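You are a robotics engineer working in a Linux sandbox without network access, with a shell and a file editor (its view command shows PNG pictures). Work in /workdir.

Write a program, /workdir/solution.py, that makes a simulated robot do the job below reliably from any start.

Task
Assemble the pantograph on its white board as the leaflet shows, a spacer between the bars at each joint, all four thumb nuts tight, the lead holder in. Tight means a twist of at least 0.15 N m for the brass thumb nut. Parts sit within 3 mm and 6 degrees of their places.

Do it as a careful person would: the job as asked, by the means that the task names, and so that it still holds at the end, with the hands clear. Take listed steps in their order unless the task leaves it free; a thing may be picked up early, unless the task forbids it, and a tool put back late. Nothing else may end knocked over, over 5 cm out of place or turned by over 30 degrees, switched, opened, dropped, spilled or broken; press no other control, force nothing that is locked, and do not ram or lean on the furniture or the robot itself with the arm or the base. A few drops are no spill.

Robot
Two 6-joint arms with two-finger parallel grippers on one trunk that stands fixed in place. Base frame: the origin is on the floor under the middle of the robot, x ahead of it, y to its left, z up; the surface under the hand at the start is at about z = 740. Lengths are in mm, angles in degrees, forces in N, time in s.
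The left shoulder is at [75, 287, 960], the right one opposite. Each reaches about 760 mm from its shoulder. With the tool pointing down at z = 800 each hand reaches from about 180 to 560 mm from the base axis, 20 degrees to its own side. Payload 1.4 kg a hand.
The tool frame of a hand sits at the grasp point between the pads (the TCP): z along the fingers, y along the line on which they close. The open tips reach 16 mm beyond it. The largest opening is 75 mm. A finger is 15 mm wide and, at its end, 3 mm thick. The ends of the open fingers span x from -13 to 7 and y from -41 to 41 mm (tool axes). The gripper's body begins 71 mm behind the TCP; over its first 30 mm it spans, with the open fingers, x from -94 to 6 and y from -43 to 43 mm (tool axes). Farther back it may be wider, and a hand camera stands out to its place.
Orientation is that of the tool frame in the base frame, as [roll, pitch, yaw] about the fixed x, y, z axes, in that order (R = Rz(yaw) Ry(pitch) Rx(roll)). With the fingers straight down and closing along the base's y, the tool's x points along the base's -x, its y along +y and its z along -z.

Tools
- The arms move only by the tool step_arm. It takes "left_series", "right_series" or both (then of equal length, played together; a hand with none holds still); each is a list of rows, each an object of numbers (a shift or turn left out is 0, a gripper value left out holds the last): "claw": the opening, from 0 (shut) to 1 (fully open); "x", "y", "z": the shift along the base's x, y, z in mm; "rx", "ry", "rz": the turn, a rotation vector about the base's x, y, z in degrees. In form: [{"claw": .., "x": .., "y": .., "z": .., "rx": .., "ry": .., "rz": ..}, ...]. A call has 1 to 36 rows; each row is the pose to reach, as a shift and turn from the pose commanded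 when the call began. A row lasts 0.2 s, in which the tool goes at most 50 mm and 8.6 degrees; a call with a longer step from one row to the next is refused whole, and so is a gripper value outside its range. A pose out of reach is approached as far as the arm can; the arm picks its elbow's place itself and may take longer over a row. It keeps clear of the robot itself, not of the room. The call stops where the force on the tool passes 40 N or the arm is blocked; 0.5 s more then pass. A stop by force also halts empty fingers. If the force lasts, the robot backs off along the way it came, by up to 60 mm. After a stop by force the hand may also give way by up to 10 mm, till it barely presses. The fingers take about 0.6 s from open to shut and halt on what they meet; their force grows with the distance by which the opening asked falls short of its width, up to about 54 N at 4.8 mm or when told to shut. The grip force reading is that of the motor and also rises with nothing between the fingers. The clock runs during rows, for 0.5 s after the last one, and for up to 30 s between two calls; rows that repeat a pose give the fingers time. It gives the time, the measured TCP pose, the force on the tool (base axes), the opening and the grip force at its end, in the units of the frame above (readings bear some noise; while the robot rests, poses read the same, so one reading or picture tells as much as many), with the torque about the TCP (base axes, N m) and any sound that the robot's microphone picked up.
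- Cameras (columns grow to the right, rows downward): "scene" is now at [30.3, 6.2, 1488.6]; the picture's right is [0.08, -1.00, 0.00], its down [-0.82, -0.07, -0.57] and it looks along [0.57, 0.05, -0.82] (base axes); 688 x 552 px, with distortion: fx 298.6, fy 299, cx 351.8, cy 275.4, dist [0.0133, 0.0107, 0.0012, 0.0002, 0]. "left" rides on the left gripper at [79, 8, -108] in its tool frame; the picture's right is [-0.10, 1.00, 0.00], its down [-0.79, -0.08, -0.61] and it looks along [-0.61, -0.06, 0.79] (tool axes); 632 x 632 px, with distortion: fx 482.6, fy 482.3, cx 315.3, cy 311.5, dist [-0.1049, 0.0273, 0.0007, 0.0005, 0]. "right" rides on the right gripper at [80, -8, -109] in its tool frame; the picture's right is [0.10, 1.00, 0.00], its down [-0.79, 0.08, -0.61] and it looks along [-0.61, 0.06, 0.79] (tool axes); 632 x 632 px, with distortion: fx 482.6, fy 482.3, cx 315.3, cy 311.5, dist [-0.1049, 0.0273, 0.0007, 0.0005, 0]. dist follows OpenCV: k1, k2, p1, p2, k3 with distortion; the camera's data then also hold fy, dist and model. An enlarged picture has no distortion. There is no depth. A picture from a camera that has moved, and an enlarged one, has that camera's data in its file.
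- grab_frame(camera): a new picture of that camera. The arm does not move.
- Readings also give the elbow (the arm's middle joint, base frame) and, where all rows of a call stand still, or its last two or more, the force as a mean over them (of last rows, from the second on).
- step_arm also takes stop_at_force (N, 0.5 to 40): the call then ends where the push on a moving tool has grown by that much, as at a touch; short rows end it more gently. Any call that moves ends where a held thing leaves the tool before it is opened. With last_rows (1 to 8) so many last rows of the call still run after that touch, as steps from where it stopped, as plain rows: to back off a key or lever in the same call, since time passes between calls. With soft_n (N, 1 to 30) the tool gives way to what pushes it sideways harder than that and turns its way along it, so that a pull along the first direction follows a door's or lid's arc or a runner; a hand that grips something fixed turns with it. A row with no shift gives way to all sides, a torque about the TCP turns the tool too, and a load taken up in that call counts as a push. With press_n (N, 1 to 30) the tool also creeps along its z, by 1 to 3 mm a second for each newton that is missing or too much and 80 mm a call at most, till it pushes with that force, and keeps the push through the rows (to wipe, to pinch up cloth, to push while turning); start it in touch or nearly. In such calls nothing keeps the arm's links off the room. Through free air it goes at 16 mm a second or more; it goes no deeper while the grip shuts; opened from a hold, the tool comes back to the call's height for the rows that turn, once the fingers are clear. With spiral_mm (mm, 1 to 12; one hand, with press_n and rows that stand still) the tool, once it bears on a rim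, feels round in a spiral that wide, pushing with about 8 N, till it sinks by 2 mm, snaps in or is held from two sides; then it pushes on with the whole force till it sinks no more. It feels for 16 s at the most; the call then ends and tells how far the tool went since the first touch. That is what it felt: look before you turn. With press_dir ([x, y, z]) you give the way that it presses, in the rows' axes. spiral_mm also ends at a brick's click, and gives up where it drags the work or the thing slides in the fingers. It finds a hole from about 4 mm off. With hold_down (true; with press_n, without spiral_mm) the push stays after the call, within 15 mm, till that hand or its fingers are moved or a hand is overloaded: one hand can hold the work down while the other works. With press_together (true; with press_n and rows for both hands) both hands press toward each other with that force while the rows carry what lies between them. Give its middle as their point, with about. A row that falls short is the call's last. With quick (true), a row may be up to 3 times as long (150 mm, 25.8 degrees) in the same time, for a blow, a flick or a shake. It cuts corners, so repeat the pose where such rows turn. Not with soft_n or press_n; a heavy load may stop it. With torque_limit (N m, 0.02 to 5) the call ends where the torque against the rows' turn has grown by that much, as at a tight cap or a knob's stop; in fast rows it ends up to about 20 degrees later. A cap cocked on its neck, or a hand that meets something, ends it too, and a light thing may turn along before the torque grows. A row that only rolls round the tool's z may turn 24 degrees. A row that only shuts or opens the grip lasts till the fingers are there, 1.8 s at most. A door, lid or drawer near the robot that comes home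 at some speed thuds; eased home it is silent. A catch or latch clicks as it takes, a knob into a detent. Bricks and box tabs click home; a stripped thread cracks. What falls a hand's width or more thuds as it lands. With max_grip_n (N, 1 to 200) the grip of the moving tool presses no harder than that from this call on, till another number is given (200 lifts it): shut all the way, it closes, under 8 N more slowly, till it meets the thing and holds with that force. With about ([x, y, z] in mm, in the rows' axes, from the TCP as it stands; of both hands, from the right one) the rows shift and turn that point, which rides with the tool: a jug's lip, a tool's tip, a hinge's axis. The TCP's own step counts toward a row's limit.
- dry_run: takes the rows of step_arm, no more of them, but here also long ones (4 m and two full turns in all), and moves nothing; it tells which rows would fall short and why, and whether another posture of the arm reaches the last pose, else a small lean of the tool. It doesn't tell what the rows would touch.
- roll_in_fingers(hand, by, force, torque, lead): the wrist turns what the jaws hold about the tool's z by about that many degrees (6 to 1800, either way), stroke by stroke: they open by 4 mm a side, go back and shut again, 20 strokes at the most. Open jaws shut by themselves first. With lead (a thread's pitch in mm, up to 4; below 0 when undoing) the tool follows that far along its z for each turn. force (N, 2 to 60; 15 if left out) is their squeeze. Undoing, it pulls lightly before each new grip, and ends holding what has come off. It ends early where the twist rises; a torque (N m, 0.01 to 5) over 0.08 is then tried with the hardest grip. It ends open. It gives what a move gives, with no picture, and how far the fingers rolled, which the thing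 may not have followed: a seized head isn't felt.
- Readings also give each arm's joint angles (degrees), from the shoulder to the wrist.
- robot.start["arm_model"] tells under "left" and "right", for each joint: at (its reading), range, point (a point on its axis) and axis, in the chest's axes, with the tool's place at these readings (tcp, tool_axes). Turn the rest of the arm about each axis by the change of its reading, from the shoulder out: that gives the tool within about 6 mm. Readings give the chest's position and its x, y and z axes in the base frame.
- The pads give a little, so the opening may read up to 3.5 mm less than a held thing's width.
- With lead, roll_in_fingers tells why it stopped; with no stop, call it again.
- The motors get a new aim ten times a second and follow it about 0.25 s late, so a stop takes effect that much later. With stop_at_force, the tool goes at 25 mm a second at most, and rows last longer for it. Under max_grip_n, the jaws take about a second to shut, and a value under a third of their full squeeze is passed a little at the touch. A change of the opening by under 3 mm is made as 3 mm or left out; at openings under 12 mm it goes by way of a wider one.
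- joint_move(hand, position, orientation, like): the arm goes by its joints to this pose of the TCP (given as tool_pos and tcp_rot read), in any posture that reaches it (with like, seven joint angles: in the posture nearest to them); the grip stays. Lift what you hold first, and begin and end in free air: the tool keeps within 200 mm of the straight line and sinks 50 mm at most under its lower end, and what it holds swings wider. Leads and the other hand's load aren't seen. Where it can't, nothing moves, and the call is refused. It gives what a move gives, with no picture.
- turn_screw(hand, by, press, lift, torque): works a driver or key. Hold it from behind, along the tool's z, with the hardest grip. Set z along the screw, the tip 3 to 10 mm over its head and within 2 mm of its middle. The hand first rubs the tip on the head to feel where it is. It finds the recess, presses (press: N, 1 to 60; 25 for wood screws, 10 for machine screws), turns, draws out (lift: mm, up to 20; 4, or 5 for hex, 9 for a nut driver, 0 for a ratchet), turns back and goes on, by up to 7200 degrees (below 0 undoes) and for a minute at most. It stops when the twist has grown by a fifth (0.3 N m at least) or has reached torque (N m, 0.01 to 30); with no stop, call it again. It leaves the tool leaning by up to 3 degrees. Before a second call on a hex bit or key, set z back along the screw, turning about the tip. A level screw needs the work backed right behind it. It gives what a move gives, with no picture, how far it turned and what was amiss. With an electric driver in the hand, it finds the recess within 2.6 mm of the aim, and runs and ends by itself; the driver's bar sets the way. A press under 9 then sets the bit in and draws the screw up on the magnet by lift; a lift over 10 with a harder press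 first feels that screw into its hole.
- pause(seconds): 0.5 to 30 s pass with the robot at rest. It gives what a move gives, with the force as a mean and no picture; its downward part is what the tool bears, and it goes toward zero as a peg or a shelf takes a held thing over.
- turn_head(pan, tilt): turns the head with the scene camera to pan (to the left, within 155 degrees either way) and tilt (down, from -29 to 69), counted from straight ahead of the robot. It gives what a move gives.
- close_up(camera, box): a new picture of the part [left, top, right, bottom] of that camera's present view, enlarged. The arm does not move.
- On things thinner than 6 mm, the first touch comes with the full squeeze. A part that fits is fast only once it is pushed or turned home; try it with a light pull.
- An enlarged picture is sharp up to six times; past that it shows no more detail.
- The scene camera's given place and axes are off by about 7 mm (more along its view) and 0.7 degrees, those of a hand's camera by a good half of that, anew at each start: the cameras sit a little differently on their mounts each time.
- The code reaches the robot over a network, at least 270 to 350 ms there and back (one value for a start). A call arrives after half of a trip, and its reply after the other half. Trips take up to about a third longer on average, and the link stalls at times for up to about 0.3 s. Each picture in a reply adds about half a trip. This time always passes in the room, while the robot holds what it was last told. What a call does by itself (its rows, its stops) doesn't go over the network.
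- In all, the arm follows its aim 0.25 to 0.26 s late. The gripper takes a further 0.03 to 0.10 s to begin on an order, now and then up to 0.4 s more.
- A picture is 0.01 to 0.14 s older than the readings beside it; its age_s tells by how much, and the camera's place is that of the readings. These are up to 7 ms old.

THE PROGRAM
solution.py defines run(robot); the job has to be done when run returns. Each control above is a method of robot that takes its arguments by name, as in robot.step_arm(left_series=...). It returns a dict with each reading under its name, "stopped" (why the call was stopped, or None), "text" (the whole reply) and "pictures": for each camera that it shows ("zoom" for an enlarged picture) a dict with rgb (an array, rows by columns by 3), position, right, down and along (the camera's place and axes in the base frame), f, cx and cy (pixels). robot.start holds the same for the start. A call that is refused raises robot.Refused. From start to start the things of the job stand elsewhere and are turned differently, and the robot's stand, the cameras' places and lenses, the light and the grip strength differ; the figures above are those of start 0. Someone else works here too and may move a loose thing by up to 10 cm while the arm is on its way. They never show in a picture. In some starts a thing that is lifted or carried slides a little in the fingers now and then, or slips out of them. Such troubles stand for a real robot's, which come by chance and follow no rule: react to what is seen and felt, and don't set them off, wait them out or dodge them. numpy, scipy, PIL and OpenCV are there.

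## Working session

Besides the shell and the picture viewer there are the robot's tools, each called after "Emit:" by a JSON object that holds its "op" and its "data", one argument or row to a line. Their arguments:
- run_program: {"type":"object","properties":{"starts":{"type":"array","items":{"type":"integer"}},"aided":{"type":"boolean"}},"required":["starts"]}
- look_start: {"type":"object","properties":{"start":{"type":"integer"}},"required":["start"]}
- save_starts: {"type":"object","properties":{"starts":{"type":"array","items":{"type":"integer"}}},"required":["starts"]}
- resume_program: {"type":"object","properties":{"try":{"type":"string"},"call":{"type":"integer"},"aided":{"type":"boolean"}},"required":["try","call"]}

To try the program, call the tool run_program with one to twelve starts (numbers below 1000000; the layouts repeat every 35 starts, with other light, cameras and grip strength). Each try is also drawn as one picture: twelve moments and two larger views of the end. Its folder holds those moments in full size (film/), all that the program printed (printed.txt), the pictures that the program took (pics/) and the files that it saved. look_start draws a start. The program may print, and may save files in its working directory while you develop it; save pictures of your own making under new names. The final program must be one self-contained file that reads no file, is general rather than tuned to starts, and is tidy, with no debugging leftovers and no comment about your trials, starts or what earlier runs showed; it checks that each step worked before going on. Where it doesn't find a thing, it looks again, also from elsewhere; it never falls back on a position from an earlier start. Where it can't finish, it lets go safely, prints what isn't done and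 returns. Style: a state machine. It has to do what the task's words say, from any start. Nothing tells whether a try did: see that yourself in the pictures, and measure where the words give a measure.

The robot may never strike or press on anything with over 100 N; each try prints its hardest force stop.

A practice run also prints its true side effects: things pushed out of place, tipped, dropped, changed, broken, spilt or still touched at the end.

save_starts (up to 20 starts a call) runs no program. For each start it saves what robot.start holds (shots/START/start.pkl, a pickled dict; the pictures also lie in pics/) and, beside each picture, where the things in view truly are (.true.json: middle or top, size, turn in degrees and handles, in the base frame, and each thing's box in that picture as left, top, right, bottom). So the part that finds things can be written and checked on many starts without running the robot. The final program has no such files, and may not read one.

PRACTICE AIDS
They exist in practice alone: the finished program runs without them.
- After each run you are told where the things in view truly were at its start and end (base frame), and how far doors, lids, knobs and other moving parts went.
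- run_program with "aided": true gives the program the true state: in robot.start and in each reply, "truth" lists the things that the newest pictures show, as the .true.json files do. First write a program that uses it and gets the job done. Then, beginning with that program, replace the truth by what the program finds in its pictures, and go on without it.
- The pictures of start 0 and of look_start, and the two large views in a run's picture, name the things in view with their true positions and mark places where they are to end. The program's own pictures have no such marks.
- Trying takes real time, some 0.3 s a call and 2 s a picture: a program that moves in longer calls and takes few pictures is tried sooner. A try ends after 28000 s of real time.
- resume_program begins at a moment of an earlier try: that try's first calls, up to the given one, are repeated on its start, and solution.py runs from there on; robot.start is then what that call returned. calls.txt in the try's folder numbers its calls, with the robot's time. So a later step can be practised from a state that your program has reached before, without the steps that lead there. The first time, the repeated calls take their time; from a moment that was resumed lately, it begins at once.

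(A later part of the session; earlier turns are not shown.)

Emit:
{"op": "run_program", "data": {
  "starts": [0,1,3,4,5,7,9,12,13,19,25,32],
  "aided": true
}}

```text
start 0: the program ran to its end; ended at 13 s after 7 calls; force stops 0; side effects: none; picture: runs/008_start0/film.png
truly, at the start (base frame, mm): pantograph board middle [565.0, 92.0, 763.0], turned -95.0 degrees; long brown bar middle [553.0, 375.0, 764.0], turned 0.0 degrees; short pale bar middle [553.0, 435.0, 764.0], turned 0.0 degrees; long blue bar middle [553.0, 493.0, 764.0], turned 0.0 degrees; short pale bar middle [553.0, 317.0, 764.0], turned 0.0 degrees; black pivot middle [652.0, -384.0, 750.0], turned 115.0 degrees; white spacer middle [528.0, -125.0, 759.0], turned -90.0 degrees; black pivot middle [547.0, -333.0, 772.0], turned 102.0 degrees; white spacer middle [528.0, -180.0, 759.0], turned -90.0 degrees; black pivot middle [702.0, -105.0, 772.0], turned -12.0 degrees; white spacer middle [528.0, -235.0, 759.0], turned -90.0 degrees; red tracer pivot middle [631.0, -240.0, 772.0], turned -93.0 degrees; white spacer middle [528.0, -290.0, 759.0], turned -90.0 degrees; green pencil socket middle [654.0, -296.0, 769.0], turned -69.0 degrees; orange lead holder middle [670.0, -235.0, 803.0], turned -90.0 degrees; brass thumb nut middle [448.0, -125.0, 755.0], turned -90.0 degrees
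truly, at the end (base frame, mm): pantograph board middle [565.0, 92.0, 763.0], turned -95.0 degrees; long brown bar middle [553.0, 375.0, 764.0], turned 0.0 degrees; short pale bar middle [553.0, 435.0, 764.0], turned 0.0 degrees; long blue bar middle [553.0, 493.0, 764.0], turned 0.0 degrees; short pale bar middle [553.0, 317.0, 764.0], turned 0.0 degrees; black pivot middle [652.0, -384.0, 750.0], turned 115.0 degrees; white spacer middle [528.0, -125.0, 759.0], turned -90.0 degrees; black pivot middle [547.0, -333.0, 772.0], turned 102.0 degrees; white spacer middle [528.0, -180.0, 759.0], turned -90.0 degrees; black pivot middle [702.0, -105.0, 772.0], turned -12.0 degrees; white spacer middle [528.0, -235.0, 759.0], turned -90.0 degrees; red tracer pivot middle [631.0, -240.0, 772.0], turned -93.0 degrees; white spacer middle [528.0, -290.0, 759.0], turned -90.0 degrees; green pencil socket middle [654.0, -296.0, 769.0], turned -69.0 degrees; orange lead holder middle [670.0, -235.0, 803.0], turned -90.0 degrees; brass thumb nut middle [448.0, -125.0, 755.0], turned -90.0 degrees

start 1: the program ran to its end; ended at 14 s after 7 calls; force stops 0; side effects: none; picture: runs/008_start1/film.png
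truly, at the start (base frame, mm): pantograph board middle [431.0, 106.0, 763.0], turned -92.0 degrees; long brown bar middle [403.0, 375.0, 764.0], turned 0.0 degrees; short pale bar middle [403.0, 435.0, 764.0], turned 0.0 degrees; long blue bar middle [403.0, 493.0, 764.0], turned 0.0 degrees; short pale bar middle [403.0, 317.0, 764.0], turned 0.0 degrees; black pivot middle [262.0, -110.0, 772.0], turned 94.0 degrees; white spacer middle [381.0, -119.0, 759.0], turned -90.0 degrees; black pivot middle [430.0, -141.0, 772.0], turned 130.0 degrees; white spacer middle [381.0, -174.0, 759.0], turned -90.0 degrees; black pivot middle [401.0, -47.0, 757.0], turned -12.0 degrees; white spacer middle [381.0, -229.0, 759.0], turned -90.0 degrees; red tracer pivot middle [321.0, -324.0, 772.0], turned 143.0 degrees; white spacer middle [381.0, -284.0, 759.0], turned -90.0 degrees; green pencil socket middle [517.0, -276.0, 769.0], turned -171.0 degrees; orange lead holder middle [524.0, -228.0, 803.0], turned -90.0 degrees; brass thumb nut middle [320.0, -126.0, 755.0], turned 21.0 degrees
truly, at the end (base frame, mm): pantograph board middle [431.0, 106.0, 763.0], turned -92.0 degrees; long brown bar middle [403.0, 375.0, 764.0], turned 0.0 degrees; short pale bar middle [403.0, 435.0, 764.0], turned 0.0 degrees; long blue bar middle [403.0, 493.0, 764.0], turned 0.0 degrees; short pale bar middle [403.0, 317.0, 764.0], turned 0.0 degrees; black pivot middle [262.0, -110.0, 772.0], turned 94.0 degrees; white spacer middle [381.0, -119.0, 759.0], turned -90.0 degrees; black pivot middle [430.0, -141.0, 772.0], turned 130.0 degrees; white spacer middle [381.0, -174.0, 759.0], turned -90.0 degrees; black pivot middle [401.0, -47.0, 757.0], turned -12.0 degrees; white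 spacer middle [381.0, -229.0, 759.0], turned -90.0 degrees; red tracer pivot middle [321.0, -324.0, 772.0], turned 143.0 degrees; white spacer middle [381.0, -284.0, 759.0], turned -90.0 degrees; green pencil socket middle [517.0, -276.0, 769.0], turned -171.0 degrees; orange lead holder middle [524.0, -228.0, 803.0], turned -90.0 degrees; brass thumb nut middle [320.0, -126.0, 755.0], turned 21.0 degrees

start 3: the program ran to its end; ended at 12 s after 7 calls; force stops 0; side effects: none; picture: runs/008_start3/film.png
truly, at the start (base frame, mm): pantograph board middle [502.0, 156.0, 763.0], turned -91.0 degrees; long brown bar middle [503.0, 425.0, 764.0], turned 0.0 degrees; short pale bar middle [503.0, 485.0, 764.0], turned 0.0 degrees; long blue bar middle [503.0, 543.0, 764.0], turned 0.0 degrees; short pale bar middle [503.0, 367.0, 764.0], turned 0.0 degrees; black pivot middle [463.0, -39.0, 772.0], turned 151.0 degrees; white spacer middle [478.0, -75.0, 759.0], turned -90.0 degrees; black pivot middle [581.0, -185.0, 772.0], turned -104.0 degrees; white spacer middle [478.0, -130.0, 759.0], turned -90.0 degrees; black pivot middle [577.0, -2.0, 756.0], turned 8.0 degrees; white spacer middle [478.0, -185.0, 759.0], turned -90.0 degrees; red tracer pivot middle [575.0, -127.0, 772.0], turned 178.0 degrees; white spacer middle [478.0, -240.0, 759.0], turned -90.0 degrees; green pencil socket middle [442.0, -87.0, 769.0], turned -100.0 degrees; orange lead holder middle [621.0, -185.0, 803.0], turned -90.0 degrees; brass thumb nut middle [398.0, -75.0, 755.0], turned -90.0 degrees
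truly, at the end (base frame, mm): pantograph board middle [502.0, 156.0, 763.0], turned -91.0 degrees; long brown bar middle [503.0, 425.0, 764.0], turned 0.0 degrees; short pale bar middle [503.0, 485.0, 764.0], turned 0.0 degrees; long blue bar middle [503.0, 543.0, 764.0], turned 0.0 degrees; short pale bar middle [503.0, 367.0, 764.0], turned 0.0 degrees; black pivot middle [463.0, -39.0, 772.0], turned 151.0 degrees; white spacer middle [478.0, -75.0, 759.0], turned -90.0 degrees; black pivot middle [581.0, -185.0, 772.0], turned -104.0 degrees; white spacer middle [478.0, -130.0, 759.0], turned -90.0 degrees; black pivot middle [577.0, -2.0, 756.0], turned 8.0 degrees; white spacer middle [478.0, -185.0, 759.0], turned -90.0 degrees; red tracer pivot middle [575.0, -127.0, 772.0], turned 178.0 degrees; white spacer middle [478.0, -240.0, 759.0], turned -90.0 degrees; green pencil socket middle [442.0, -87.0, 769.0], turned -100.0 degrees; orange lead holder middle [621.0, -185.0, 803.0], turned -90.0 degrees; brass thumb nut middle [398.0, -75.0, 755.0], turned -90.0 degrees

start 4: the program ran to its end; ended at 12 s after 7 calls; force stops 0; side effects: none; picture: runs/008_start4/film.png
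truly, at the start (base frame, mm): pantograph board middle [569.0, 102.0, 763.0], turned -89.0 degrees; long brown bar middle [553.0, 375.0, 764.0], turned 0.0 degrees; short pale bar middle [553.0, 435.0, 764.0], turned 0.0 degrees; long blue bar middle [553.0, 493.0, 764.0], turned 0.0 degrees; short pale bar middle [553.0, 317.0, 764.0], turned 0.0 degrees; black pivot middle [699.0, -330.0, 772.0], turned -126.0 degrees; white spacer middle [528.0, -125.0, 759.0], turned -90.0 degrees; black pivot middle [567.0, -310.0, 772.0], turned 170.0 degrees; white spacer middle [528.0, -180.0, 759.0], turned -90.0 degrees; black pivot middle [510.0, -54.0, 757.0], turned 166.0 degrees; white spacer middle [528.0, -235.0, 759.0], turned -90.0 degrees; red tracer pivot middle [681.0, -146.0, 772.0], turned -121.0 degrees; white spacer middle [528.0, -290.0, 759.0], turned -90.0 degrees; green pencil socket middle [622.0, -224.0, 769.0], turned 77.0 degrees; orange lead holder middle [671.0, -235.0, 803.0], turned -90.0 degrees; brass thumb nut middle [448.0, -125.0, 755.0], turned -90.0 degrees
truly, at the end (base frame, mm): pantograph board middle [569.0, 102.0, 763.0], turned -89.0 degrees; long brown bar middle [553.0, 375.0, 764.0], turned 0.0 degrees; short pale bar middle [553.0, 435.0, 764.0], turned 0.0 degrees; long blue bar middle [553.0, 493.0, 764.0], turned 0.0 degrees; short pale bar middle [553.0, 317.0, 764.0], turned 0.0 degrees; black pivot middle [699.0, -330.0, 772.0], turned -126.0 degrees; white spacer middle [528.0, -125.0, 759.0], turned -90.0 degrees; black pivot middle [567.0, -310.0, 772.0], turned 170.0 degrees; white spacer middle [528.0, -180.0, 759.0], turned -90.0 degrees; black pivot middle [510.0, -54.0, 757.0], turned 166.0 degrees; white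 spacer middle [528.0, -235.0, 759.0], turned -90.0 degrees; red tracer pivot middle [681.0, -146.0, 772.0], turned -121.0 degrees; white spacer middle [528.0, -290.0, 759.0], turned -90.0 degrees; green pencil socket middle [622.0, -224.0, 769.0], turned 77.0 degrees; orange lead holder middle [671.0, -235.0, 803.0], turned -90.0 degrees; brass thumb nut middle [448.0, -125.0, 755.0], turned -90.0 degrees

start 5: the program ran to its end; ended at 10 s after 7 calls; force stops 0; side effects: none; picture: runs/008_start5/film.png
truly, at the start (base frame, mm): pantograph board middle [471.0, 57.0, 763.0], turned -90.0 degrees; long brown bar middle [453.0, 325.0, 764.0], turned 0.0 degrees; short pale bar middle [453.0, 385.0, 764.0], turned 0.0 degrees; long blue bar middle [453.0, 443.0, 764.0], turned 0.0 degrees; short pale bar middle [453.0, 267.0, 764.0], turned 0.0 degrees; black pivot middle [382.0, -107.0, 755.0], turned -109.0 degrees; white spacer middle [428.0, -175.0, 759.0], turned -90.0 degrees; black pivot middle [393.0, -380.0, 772.0], turned -44.0 degrees; white spacer middle [428.0, -230.0, 759.0], turned -90.0 degrees; black pivot middle [458.0, -101.0, 756.0], turned 170.0 degrees; white spacer middle [428.0, -285.0, 759.0], turned -90.0 degrees; red tracer pivot middle [442.0, -376.0, 772.0], turned 177.0 degrees; white spacer middle [428.0, -340.0, 759.0], turned -90.0 degrees; green pencil socket middle [537.0, -348.0, 769.0], turned 49.0 degrees; orange lead holder middle [570.0, -285.0, 803.0], turned -90.0 degrees; brass thumb nut middle [348.0, -175.0, 755.0], turned -90.0 degrees
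truly, at the end (base frame, mm): pantograph board middle [471.0, 57.0, 763.0], turned -90.0 degrees; long brown bar middle [453.0, 325.0, 764.0], turned 0.0 degrees; short pale bar middle [453.0, 385.0, 764.0], turned 0.0 degrees; long blue bar middle [453.0, 443.0, 764.0], turned 0.0 degrees; short pale bar middle [453.0, 267.0, 764.0], turned 0.0 degrees; black pivot middle [382.0, -107.0, 755.0], turned -109.0 degrees; white spacer middle [428.0, -175.0, 759.0], turned -90.0 degrees; black pivot middle [393.0, -380.0, 772.0], turned -44.0 degrees; white spacer middle [428.0, -230.0, 759.0], turned -90.0 degrees; black pivot middle [458.0, -101.0, 756.0], turned 170.0 degrees; white spacer middle [428.0, -285.0, 759.0], turned -90.0 degrees; red tracer pivot middle [442.0, -376.0, 772.0], turned 177.0 degrees; white spacer middle [428.0, -340.0, 759.0], turned -90.0 degrees; green pencil socket middle [537.0, -348.0, 769.0], turned 49.0 degrees; orange lead holder middle [570.0, -285.0, 803.0], turned -90.0 degrees; brass thumb nut middle [348.0, -175.0, 755.0], turned -90.0 degrees

start 7: the program ran to its end; ended at 11 s after 7 calls; force stops 0; side effects: none; picture: runs/008_start7/film.png
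truly, at the start (base frame, mm): pantograph board middle [408.0, 180.0, 763.0], turned -89.0 degrees; long brown bar middle [403.0, 475.0, 764.0], turned 0.0 degrees; short pale bar middle [403.0, 535.0, 764.0], turned 0.0 degrees; long blue bar middle [403.0, 593.0, 764.0], turned 0.0 degrees; short pale bar middle [403.0, 417.0, 764.0], turned 0.0 degrees; black pivot middle [426.0, -5.0, 772.0], turned 167.0 degrees; white spacer middle [378.0, -25.0, 759.0], turned -90.0 degrees; black pivot middle [501.0, -95.0, 772.0], turned -119.0 degrees; white spacer middle [378.0, -80.0, 759.0], turned -90.0 degrees; black pivot middle [595.0, -63.0, 750.0], turned 108.0 degrees; white spacer middle [378.0, -135.0, 759.0], turned -90.0 degrees; red tracer pivot middle [407.0, -223.0, 772.0], turned 5.0 degrees; white spacer middle [378.0, -190.0, 759.0], turned -90.0 degrees; green pencil socket middle [454.0, -134.0, 769.0], turned -114.0 degrees; orange lead holder middle [521.0, -135.0, 803.0], turned -90.0 degrees; brass thumb nut middle [298.0, -25.0, 755.0], turned -90.0 degrees
truly, at the end (base frame, mm): pantograph board middle [408.0, 180.0, 763.0], turned -89.0 degrees; long brown bar middle [403.0, 475.0, 764.0], turned 0.0 degrees; short pale bar middle [403.0, 535.0, 764.0], turned 0.0 degrees; long blue bar middle [403.0, 593.0, 764.0], turned 0.0 degrees; short pale bar middle [403.0, 417.0, 764.0], turned 0.0 degrees; black pivot middle [426.0, -5.0, 772.0], turned 167.0 degrees; white spacer middle [378.0, -25.0, 759.0], turned -90.0 degrees; black pivot middle [501.0, -95.0, 772.0], turned -119.0 degrees; white spacer middle [378.0, -80.0, 759.0], turned -90.0 degrees; black pivot middle [595.0, -63.0, 750.0], turned 108.0 degrees; white spacer middle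 [378.0, -135.0, 759.0], turned -90.0 degrees; red tracer pivot middle [407.0, -223.0, 772.0], turned 5.0 degrees; white spacer middle [378.0, -190.0, 759.0], turned -90.0 degrees; green pencil socket middle [454.0, -134.0, 769.0], turned -114.0 degrees; orange lead holder middle [521.0, -135.0, 803.0], turned -90.0 degrees; brass thumb nut middle [298.0, -25.0, 755.0], turned -90.0 degrees

start 9: the program ran to its end; ended at 9 s after 7 calls; force stops 0; side effects: none; picture: runs/008_start9/film.png
truly, at the start (base frame, mm): pantograph board middle [568.0, -5.0, 763.0], turned -90.0 degrees; long brown bar middle [553.0, 275.0, 764.0], turned 0.0 degrees; short pale bar middle [553.0, 335.0, 764.0], turned 0.0 degrees; long blue bar middle [553.0, 393.0, 764.0], turned 0.0 degrees; short pale bar middle [553.0, 217.0, 764.0], turned 0.0 degrees; black pivot middle [720.0, -226.0, 767.0], turned 129.0 degrees; white spacer middle [528.0, -225.0, 759.0], turned -90.0 degrees; black pivot middle [612.0, -426.0, 772.0], turned -173.0 degrees; white spacer middle [528.0, -280.0, 759.0], turned -90.0 degrees; black pivot middle [426.0, -148.0, 750.0], turned 160.0 degrees; white spacer middle [528.0, -335.0, 759.0], turned -90.0 degrees; red tracer pivot middle [562.0, -430.0, 772.0], turned -179.0 degrees; white spacer middle [528.0, -390.0, 759.0], turned -90.0 degrees; green pencil socket middle [595.0, -231.0, 769.0], turned -85.0 degrees; orange lead holder middle [670.0, -335.0, 803.0], turned -90.0 degrees; brass thumb nut middle [448.0, -225.0, 755.0], turned -90.0 degrees
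truly, at the end (base frame, mm): pantograph board middle [568.0, -5.0, 763.0], turned -90.0 degrees; long brown bar middle [553.0, 275.0, 764.0], turned 0.0 degrees; short pale bar middle [553.0, 335.0, 764.0], turned 0.0 degrees; long blue bar middle [553.0, 393.0, 764.0], turned 0.0 degrees; short pale bar middle [553.0, 217.0, 764.0], turned 0.0 degrees; black pivot middle [720.0, -226.0, 767.0], turned 129.0 degrees; white spacer middle [528.0, -225.0, 759.0], turned -90.0 degrees; black pivot middle [612.0, -426.0, 772.0], turned -173.0 degrees; white spacer middle [528.0, -280.0, 759.0], turned -90.0 degrees; black pivot middle [426.0, -148.0, 750.0], turned 160.0 degrees; white spacer middle [528.0, -335.0, 759.0], turned -90.0 degrees; red tracer pivot middle [562.0, -430.0, 772.0], turned -179.0 degrees; white spacer middle [528.0, -390.0, 759.0], turned -90.0 degrees; green pencil socket middle [595.0, -231.0, 769.0], turned -85.0 degrees; orange lead holder middle [670.0, -335.0, 803.0], turned -90.0 degrees; brass thumb nut middle [448.0, -225.0, 755.0], turned -90.0 degrees

start 12: the program ran to its end; ended at 11 s after 7 calls; force stops 0; side effects: none; picture: runs/008_start12/film.png
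truly, at the start (base frame, mm): pantograph board middle [420.0, 148.0, 763.0], turned -85.0 degrees; long brown bar middle [403.0, 425.0, 764.0], turned 0.0 degrees; short pale bar middle [403.0, 485.0, 764.0], turned 0.0 degrees; long blue bar middle [403.0, 543.0, 764.0], turned 0.0 degrees; short pale bar middle [403.0, 367.0, 764.0], turned 0.0 degrees; black pivot middle [580.0, -31.0, 759.0], turned -60.0 degrees; white spacer middle [378.0, -75.0, 759.0], turned -90.0 degrees; black pivot middle [426.0, -217.0, 772.0], turned 108.0 degrees; white spacer middle [378.0, -130.0, 759.0], turned -90.0 degrees; black pivot middle [394.0, -332.0, 750.0], turned 2.0 degrees; white spacer middle [378.0, -185.0, 759.0], turned -90.0 degrees; red tracer pivot middle [541.0, -216.0, 772.0], turned 97.0 degrees; white spacer middle [378.0, -240.0, 759.0], turned -90.0 degrees; green pencil socket middle [320.0, -280.0, 769.0], turned -34.0 degrees; orange lead holder middle [521.0, -185.0, 803.0], turned -90.0 degrees; brass thumb nut middle [298.0, -75.0, 755.0], turned -90.0 degrees
truly, at the end (base frame, mm): pantograph board middle [420.0, 148.0, 763.0], turned -85.0 degrees; long brown bar middle [403.0, 425.0, 764.0], turned 0.0 degrees; short pale bar middle [403.0, 485.0, 764.0], turned 0.0 degrees; long blue bar middle [403.0, 543.0, 764.0], turned 0.0 degrees; short pale bar middle [403.0, 367.0, 764.0], turned 0.0 degrees; black pivot middle [580.0, -31.0, 759.0], turned -60.0 degrees; white spacer middle [378.0, -75.0, 759.0], turned -90.0 degrees; black pivot middle [426.0, -217.0, 772.0], turned 108.0 degrees; white spacer middle [378.0, -130.0, 759.0], turned -90.0 degrees; black pivot middle [394.0, -332.0, 750.0], turned 2.0 degrees; white spacer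 middle [378.0, -185.0, 759.0], turned -90.0 degrees; red tracer pivot middle [541.0, -216.0, 772.0], turned 97.0 degrees; white spacer middle [378.0, -240.0, 759.0], turned -90.0 degrees; green pencil socket middle [320.0, -280.0, 769.0], turned -34.0 degrees; orange lead holder middle [521.0, -185.0, 803.0], turned -90.0 degrees; brass thumb nut middle [298.0, -75.0, 755.0], turned -90.0 degrees

start 13: the program ran to its end; ended at 9 s after 7 calls; force stops 0; side effects: none; picture: runs/008_start13/film.png
truly, at the start (base frame, mm): pantograph board middle [568.0, 145.0, 763.0], turned -90.0 degrees; long brown bar middle [553.0, 425.0, 764.0], turned 0.0 degrees; short pale bar middle [553.0, 485.0, 764.0], turned 0.0 degrees; long blue bar middle [553.0, 543.0, 764.0], turned 0.0 degrees; short pale bar middle [553.0, 367.0, 764.0], turned 0.0 degrees; black pivot middle [667.0, -5.0, 758.0], turned 109.0 degrees; white spacer middle [528.0, -75.0, 759.0], turned -90.0 degrees; black pivot middle [533.0, -276.0, 772.0], turned -27.0 degrees; white spacer middle [528.0, -130.0, 759.0], turned -90.0 degrees; black pivot middle [507.0, -39.0, 772.0], turned 178.0 degrees; white spacer middle [528.0, -185.0, 759.0], turned -90.0 degrees; red tracer pivot middle [679.0, -265.0, 772.0], turned -15.0 degrees; white spacer middle [528.0, -240.0, 759.0], turned -90.0 degrees; green pencil socket middle [588.0, -209.0, 769.0], turned 146.0 degrees; orange lead holder middle [671.0, -185.0, 803.0], turned -90.0 degrees; brass thumb nut middle [448.0, -75.0, 755.0], turned -90.0 degrees
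truly, at the end (base frame, mm): pantograph board middle [568.0, 145.0, 763.0], turned -90.0 degrees; long brown bar middle [553.0, 425.0, 764.0], turned 0.0 degrees; short pale bar middle [553.0, 485.0, 764.0], turned 0.0 degrees; long blue bar middle [553.0, 543.0, 764.0], turned 0.0 degrees; short pale bar middle [553.0, 367.0, 764.0], turned 0.0 degrees; black pivot middle [667.0, -5.0, 758.0], turned 109.0 degrees; white spacer middle [528.0, -75.0, 759.0], turned -90.0 degrees; black pivot middle [533.0, -276.0, 772.0], turned -27.0 degrees; white spacer middle [528.0, -130.0, 759.0], turned -90.0 degrees; black pivot middle [507.0, -39.0, 772.0], turned 178.0 degrees; white spacer middle [528.0, -185.0, 759.0], turned -90.0 degrees; red tracer pivot middle [679.0, -265.0, 772.0], turned -15.0 degrees; white spacer middle [528.0, -240.0, 759.0], turned -90.0 degrees; green pencil socket middle [588.0, -209.0, 769.0], turned 146.0 degrees; orange lead holder middle [671.0, -185.0, 803.0], turned -90.0 degrees; brass thumb nut middle [448.0, -75.0, 755.0], turned -90.0 degrees

start 19: the program ran to its end; ended at 12 s after 7 calls; force stops 0; side effects: none; picture: runs/008_start19/film.png
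truly, at the start (base frame, mm): pantograph board middle [438.0, 43.0, 763.0], turned -90.0 degrees; long brown bar middle [453.0, 325.0, 764.0], turned 0.0 degrees; short pale bar middle [453.0, 385.0, 764.0], turned 0.0 degrees; long blue bar middle [453.0, 443.0, 764.0], turned 0.0 degrees; short pale bar middle [453.0, 267.0, 764.0], turned 0.0 degrees; black pivot middle [602.0, -316.0, 772.0], turned -157.0 degrees; white spacer middle [428.0, -175.0, 759.0], turned -90.0 degrees; black pivot middle [499.0, -243.0, 772.0], turned -7.0 degrees; white spacer middle [428.0, -230.0, 759.0], turned -90.0 degrees; black pivot middle [620.0, -267.0, 767.0], turned -47.0 degrees; white spacer middle [428.0, -285.0, 759.0], turned -90.0 degrees; red tracer pivot middle [583.0, -207.0, 772.0], turned -31.0 degrees; white spacer middle [428.0, -340.0, 759.0], turned -90.0 degrees; green pencil socket middle [494.0, -312.0, 769.0], turned 10.0 degrees; orange lead holder middle [570.0, -285.0, 803.0], turned -90.0 degrees; brass thumb nut middle [348.0, -175.0, 755.0], turned -90.0 degrees
truly, at the end (base frame, mm): pantograph board middle [438.0, 43.0, 763.0], turned -90.0 degrees; long brown bar middle [453.0, 325.0, 764.0], turned 0.0 degrees; short pale bar middle [453.0, 385.0, 764.0], turned 0.0 degrees; long blue bar middle [453.0, 443.0, 764.0], turned 0.0 degrees; short pale bar middle [453.0, 267.0, 764.0], turned 0.0 degrees; black pivot middle [602.0, -316.0, 772.0], turned -157.0 degrees; white spacer middle [428.0, -175.0, 759.0], turned -90.0 degrees; black pivot middle [499.0, -243.0, 772.0], turned -7.0 degrees; white spacer middle [428.0, -230.0, 759.0], turned -90.0 degrees; black pivot middle [620.0, -267.0, 767.0], turned -47.0 degrees; white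 spacer middle [428.0, -285.0, 759.0], turned -90.0 degrees; red tracer pivot middle [583.0, -207.0, 772.0], turned -31.0 degrees; white spacer middle [428.0, -340.0, 759.0], turned -90.0 degrees; green pencil socket middle [494.0, -312.0, 769.0], turned 10.0 degrees; orange lead holder middle [570.0, -285.0, 803.0], turned -90.0 degrees; brass thumb nut middle [348.0, -175.0, 755.0], turned -90.0 degrees

start 25: the program ran to its end; ended at 12 s after 7 calls; force stops 0; side effects: none; picture: runs/008_start25/film.png
truly, at the start (base frame, mm): pantograph board middle [527.0, 36.0, 763.0], turned -93.0 degrees; long brown bar middle [553.0, 325.0, 764.0], turned 0.0 degrees; short pale bar middle [553.0, 385.0, 764.0], turned 0.0 degrees; long blue bar middle [553.0, 443.0, 764.0], turned 0.0 degrees; short pale bar middle [553.0, 267.0, 764.0], turned 0.0 degrees; black pivot middle [694.0, -98.0, 750.0], turned 168.0 degrees; white spacer middle [528.0, -175.0, 759.0], turned -90.0 degrees; black pivot middle [611.0, -351.0, 772.0], turned 101.0 degrees; white spacer middle [528.0, -230.0, 759.0], turned -90.0 degrees; black pivot middle [696.0, -227.0, 772.0], turned 31.0 degrees; white spacer middle [528.0, -285.0, 759.0], turned -90.0 degrees; red tracer pivot middle [530.0, -435.0, 750.0], turned -98.0 degrees; white spacer middle [528.0, -340.0, 759.0], turned -90.0 degrees; green pencil socket middle [672.0, -377.0, 769.0], turned -33.0 degrees; orange lead holder middle [670.0, -285.0, 803.0], turned -90.0 degrees; brass thumb nut middle [448.0, -175.0, 755.0], turned -90.0 degrees
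truly, at the end (base frame, mm): pantograph board middle [527.0, 36.0, 763.0], turned -93.0 degrees; long brown bar middle [553.0, 325.0, 764.0], turned 0.0 degrees; short pale bar middle [553.0, 385.0, 764.0], turned 0.0 degrees; long blue bar middle [553.0, 443.0, 764.0], turned 0.0 degrees; short pale bar middle [553.0, 267.0, 764.0], turned 0.0 degrees; black pivot middle [694.0, -98.0, 750.0], turned 168.0 degrees; white spacer middle [528.0, -175.0, 759.0], turned -90.0 degrees; black pivot middle [611.0, -351.0, 772.0], turned 101.0 degrees; white spacer middle [528.0, -230.0, 759.0], turned -90.0 degrees; black pivot middle [696.0, -227.0, 772.0], turned 31.0 degrees; white spacer middle [528.0, -285.0, 759.0], turned -90.0 degrees; red tracer pivot middle [530.0, -435.0, 750.0], turned -98.0 degrees; white spacer middle [528.0, -340.0, 759.0], turned -90.0 degrees; green pencil socket middle [672.0, -377.0, 769.0], turned -33.0 degrees; orange lead holder middle [670.0, -285.0, 803.0], turned -90.0 degrees; brass thumb nut middle [448.0, -175.0, 755.0], turned -90.0 degrees

start 32: the program ran to its end; ended at 11 s after 7 calls; force stops 0; side effects: none; picture: runs/008_start32/film.png
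truly, at the start (base frame, mm): pantograph board middle [419.0, -15.0, 763.0], turned -89.0 degrees; long brown bar middle [453.0, 275.0, 764.0], turned 0.0 degrees; short pale bar middle [453.0, 335.0, 764.0], turned 0.0 degrees; long blue bar middle [453.0, 393.0, 764.0], turned 0.0 degrees; short pale bar middle [453.0, 217.0, 764.0], turned 0.0 degrees; black pivot middle [631.0, -194.0, 760.0], turned 22.0 degrees; white spacer middle [428.0, -225.0, 759.0], turned -90.0 degrees; black pivot middle [454.0, -434.0, 772.0], turned 141.0 degrees; white spacer middle [428.0, -280.0, 759.0], turned -90.0 degrees; black pivot middle [306.0, -335.0, 772.0], turned 5.0 degrees; white spacer middle [428.0, -335.0, 759.0], turned -90.0 degrees; red tracer pivot middle [555.0, -367.0, 772.0], turned 90.0 degrees; white spacer middle [428.0, -390.0, 759.0], turned -90.0 degrees; green pencil socket middle [540.0, -279.0, 769.0], turned 165.0 degrees; orange lead holder middle [570.0, -335.0, 803.0], turned -90.0 degrees; brass thumb nut middle [348.0, -225.0, 755.0], turned -90.0 degrees
truly, at the end (base frame, mm): pantograph board middle [419.0, -15.0, 763.0], turned -89.0 degrees; long brown bar middle [453.0, 275.0, 764.0], turned 0.0 degrees; short pale bar middle [453.0, 335.0, 764.0], turned 0.0 degrees; long blue bar middle [453.0, 393.0, 764.0], turned 0.0 degrees; short pale bar middle [453.0, 217.0, 764.0], turned 0.0 degrees; black pivot middle [631.0, -194.0, 760.0], turned 22.0 degrees; white spacer middle [428.0, -225.0, 759.0], turned -90.0 degrees; black pivot middle [454.0, -434.0, 772.0], turned 141.0 degrees; white spacer middle [428.0, -280.0, 759.0], turned -90.0 degrees; black pivot middle [306.0, -335.0, 772.0], turned 5.0 degrees; white spacer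 middle [428.0, -335.0, 759.0], turned -90.0 degrees; red tracer pivot middle [555.0, -367.0, 772.0], turned 90.0 degrees; white spacer middle [428.0, -390.0, 759.0], turned -90.0 degrees; green pencil socket middle [540.0, -279.0, 769.0], turned 165.0 degrees; orange lead holder middle [570.0, -335.0, 803.0], turned -90.0 degrees; brass thumb nut middle [348.0, -225.0, 755.0], turned -90.0 degrees
```

```bash
cd /workdir; ls; ls dev; wc -l dev/*.py; cat dev/order.txt; cat dev/build.py
```

```text
dev
pics
runs
shots
solution.py
start0
a1.py
a2.py
a3.py
a4.py
arm.py
build.py
cal_007_start10.pkl
cal_007_start3.pkl
devlib.py
e1.py
exp.py
fit.py
kin.py
mont.py
order.txt
parts.py
shapes.py
vis.py
   33 dev/a1.py
   37 dev/a2.py
   24 dev/a3.py
   31 dev/a4.py
  154 dev/arm.py
    5 dev/build.py
   19 dev/devlib.py
   15 dev/e1.py
   37 dev/exp.py
  123 dev/fit.py
  112 dev/kin.py
   13 dev/mont.py
   46 dev/parts.py
   98 dev/shapes.py
   64 dev/vis.py
  811 total
kin.py vis.py shapes.py parts.py fit.py arm.py
import sys,os
D=os.path.dirname(os.path.abspath(__file__))
src='\n\n'.join(open(D+'/'+f).read() for f in open(D+'/order.txt').read().split()+sys.argv[1:])
open(D+'/../solution.py','w').write(src)
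compile(src,'solution.py','exec')
```

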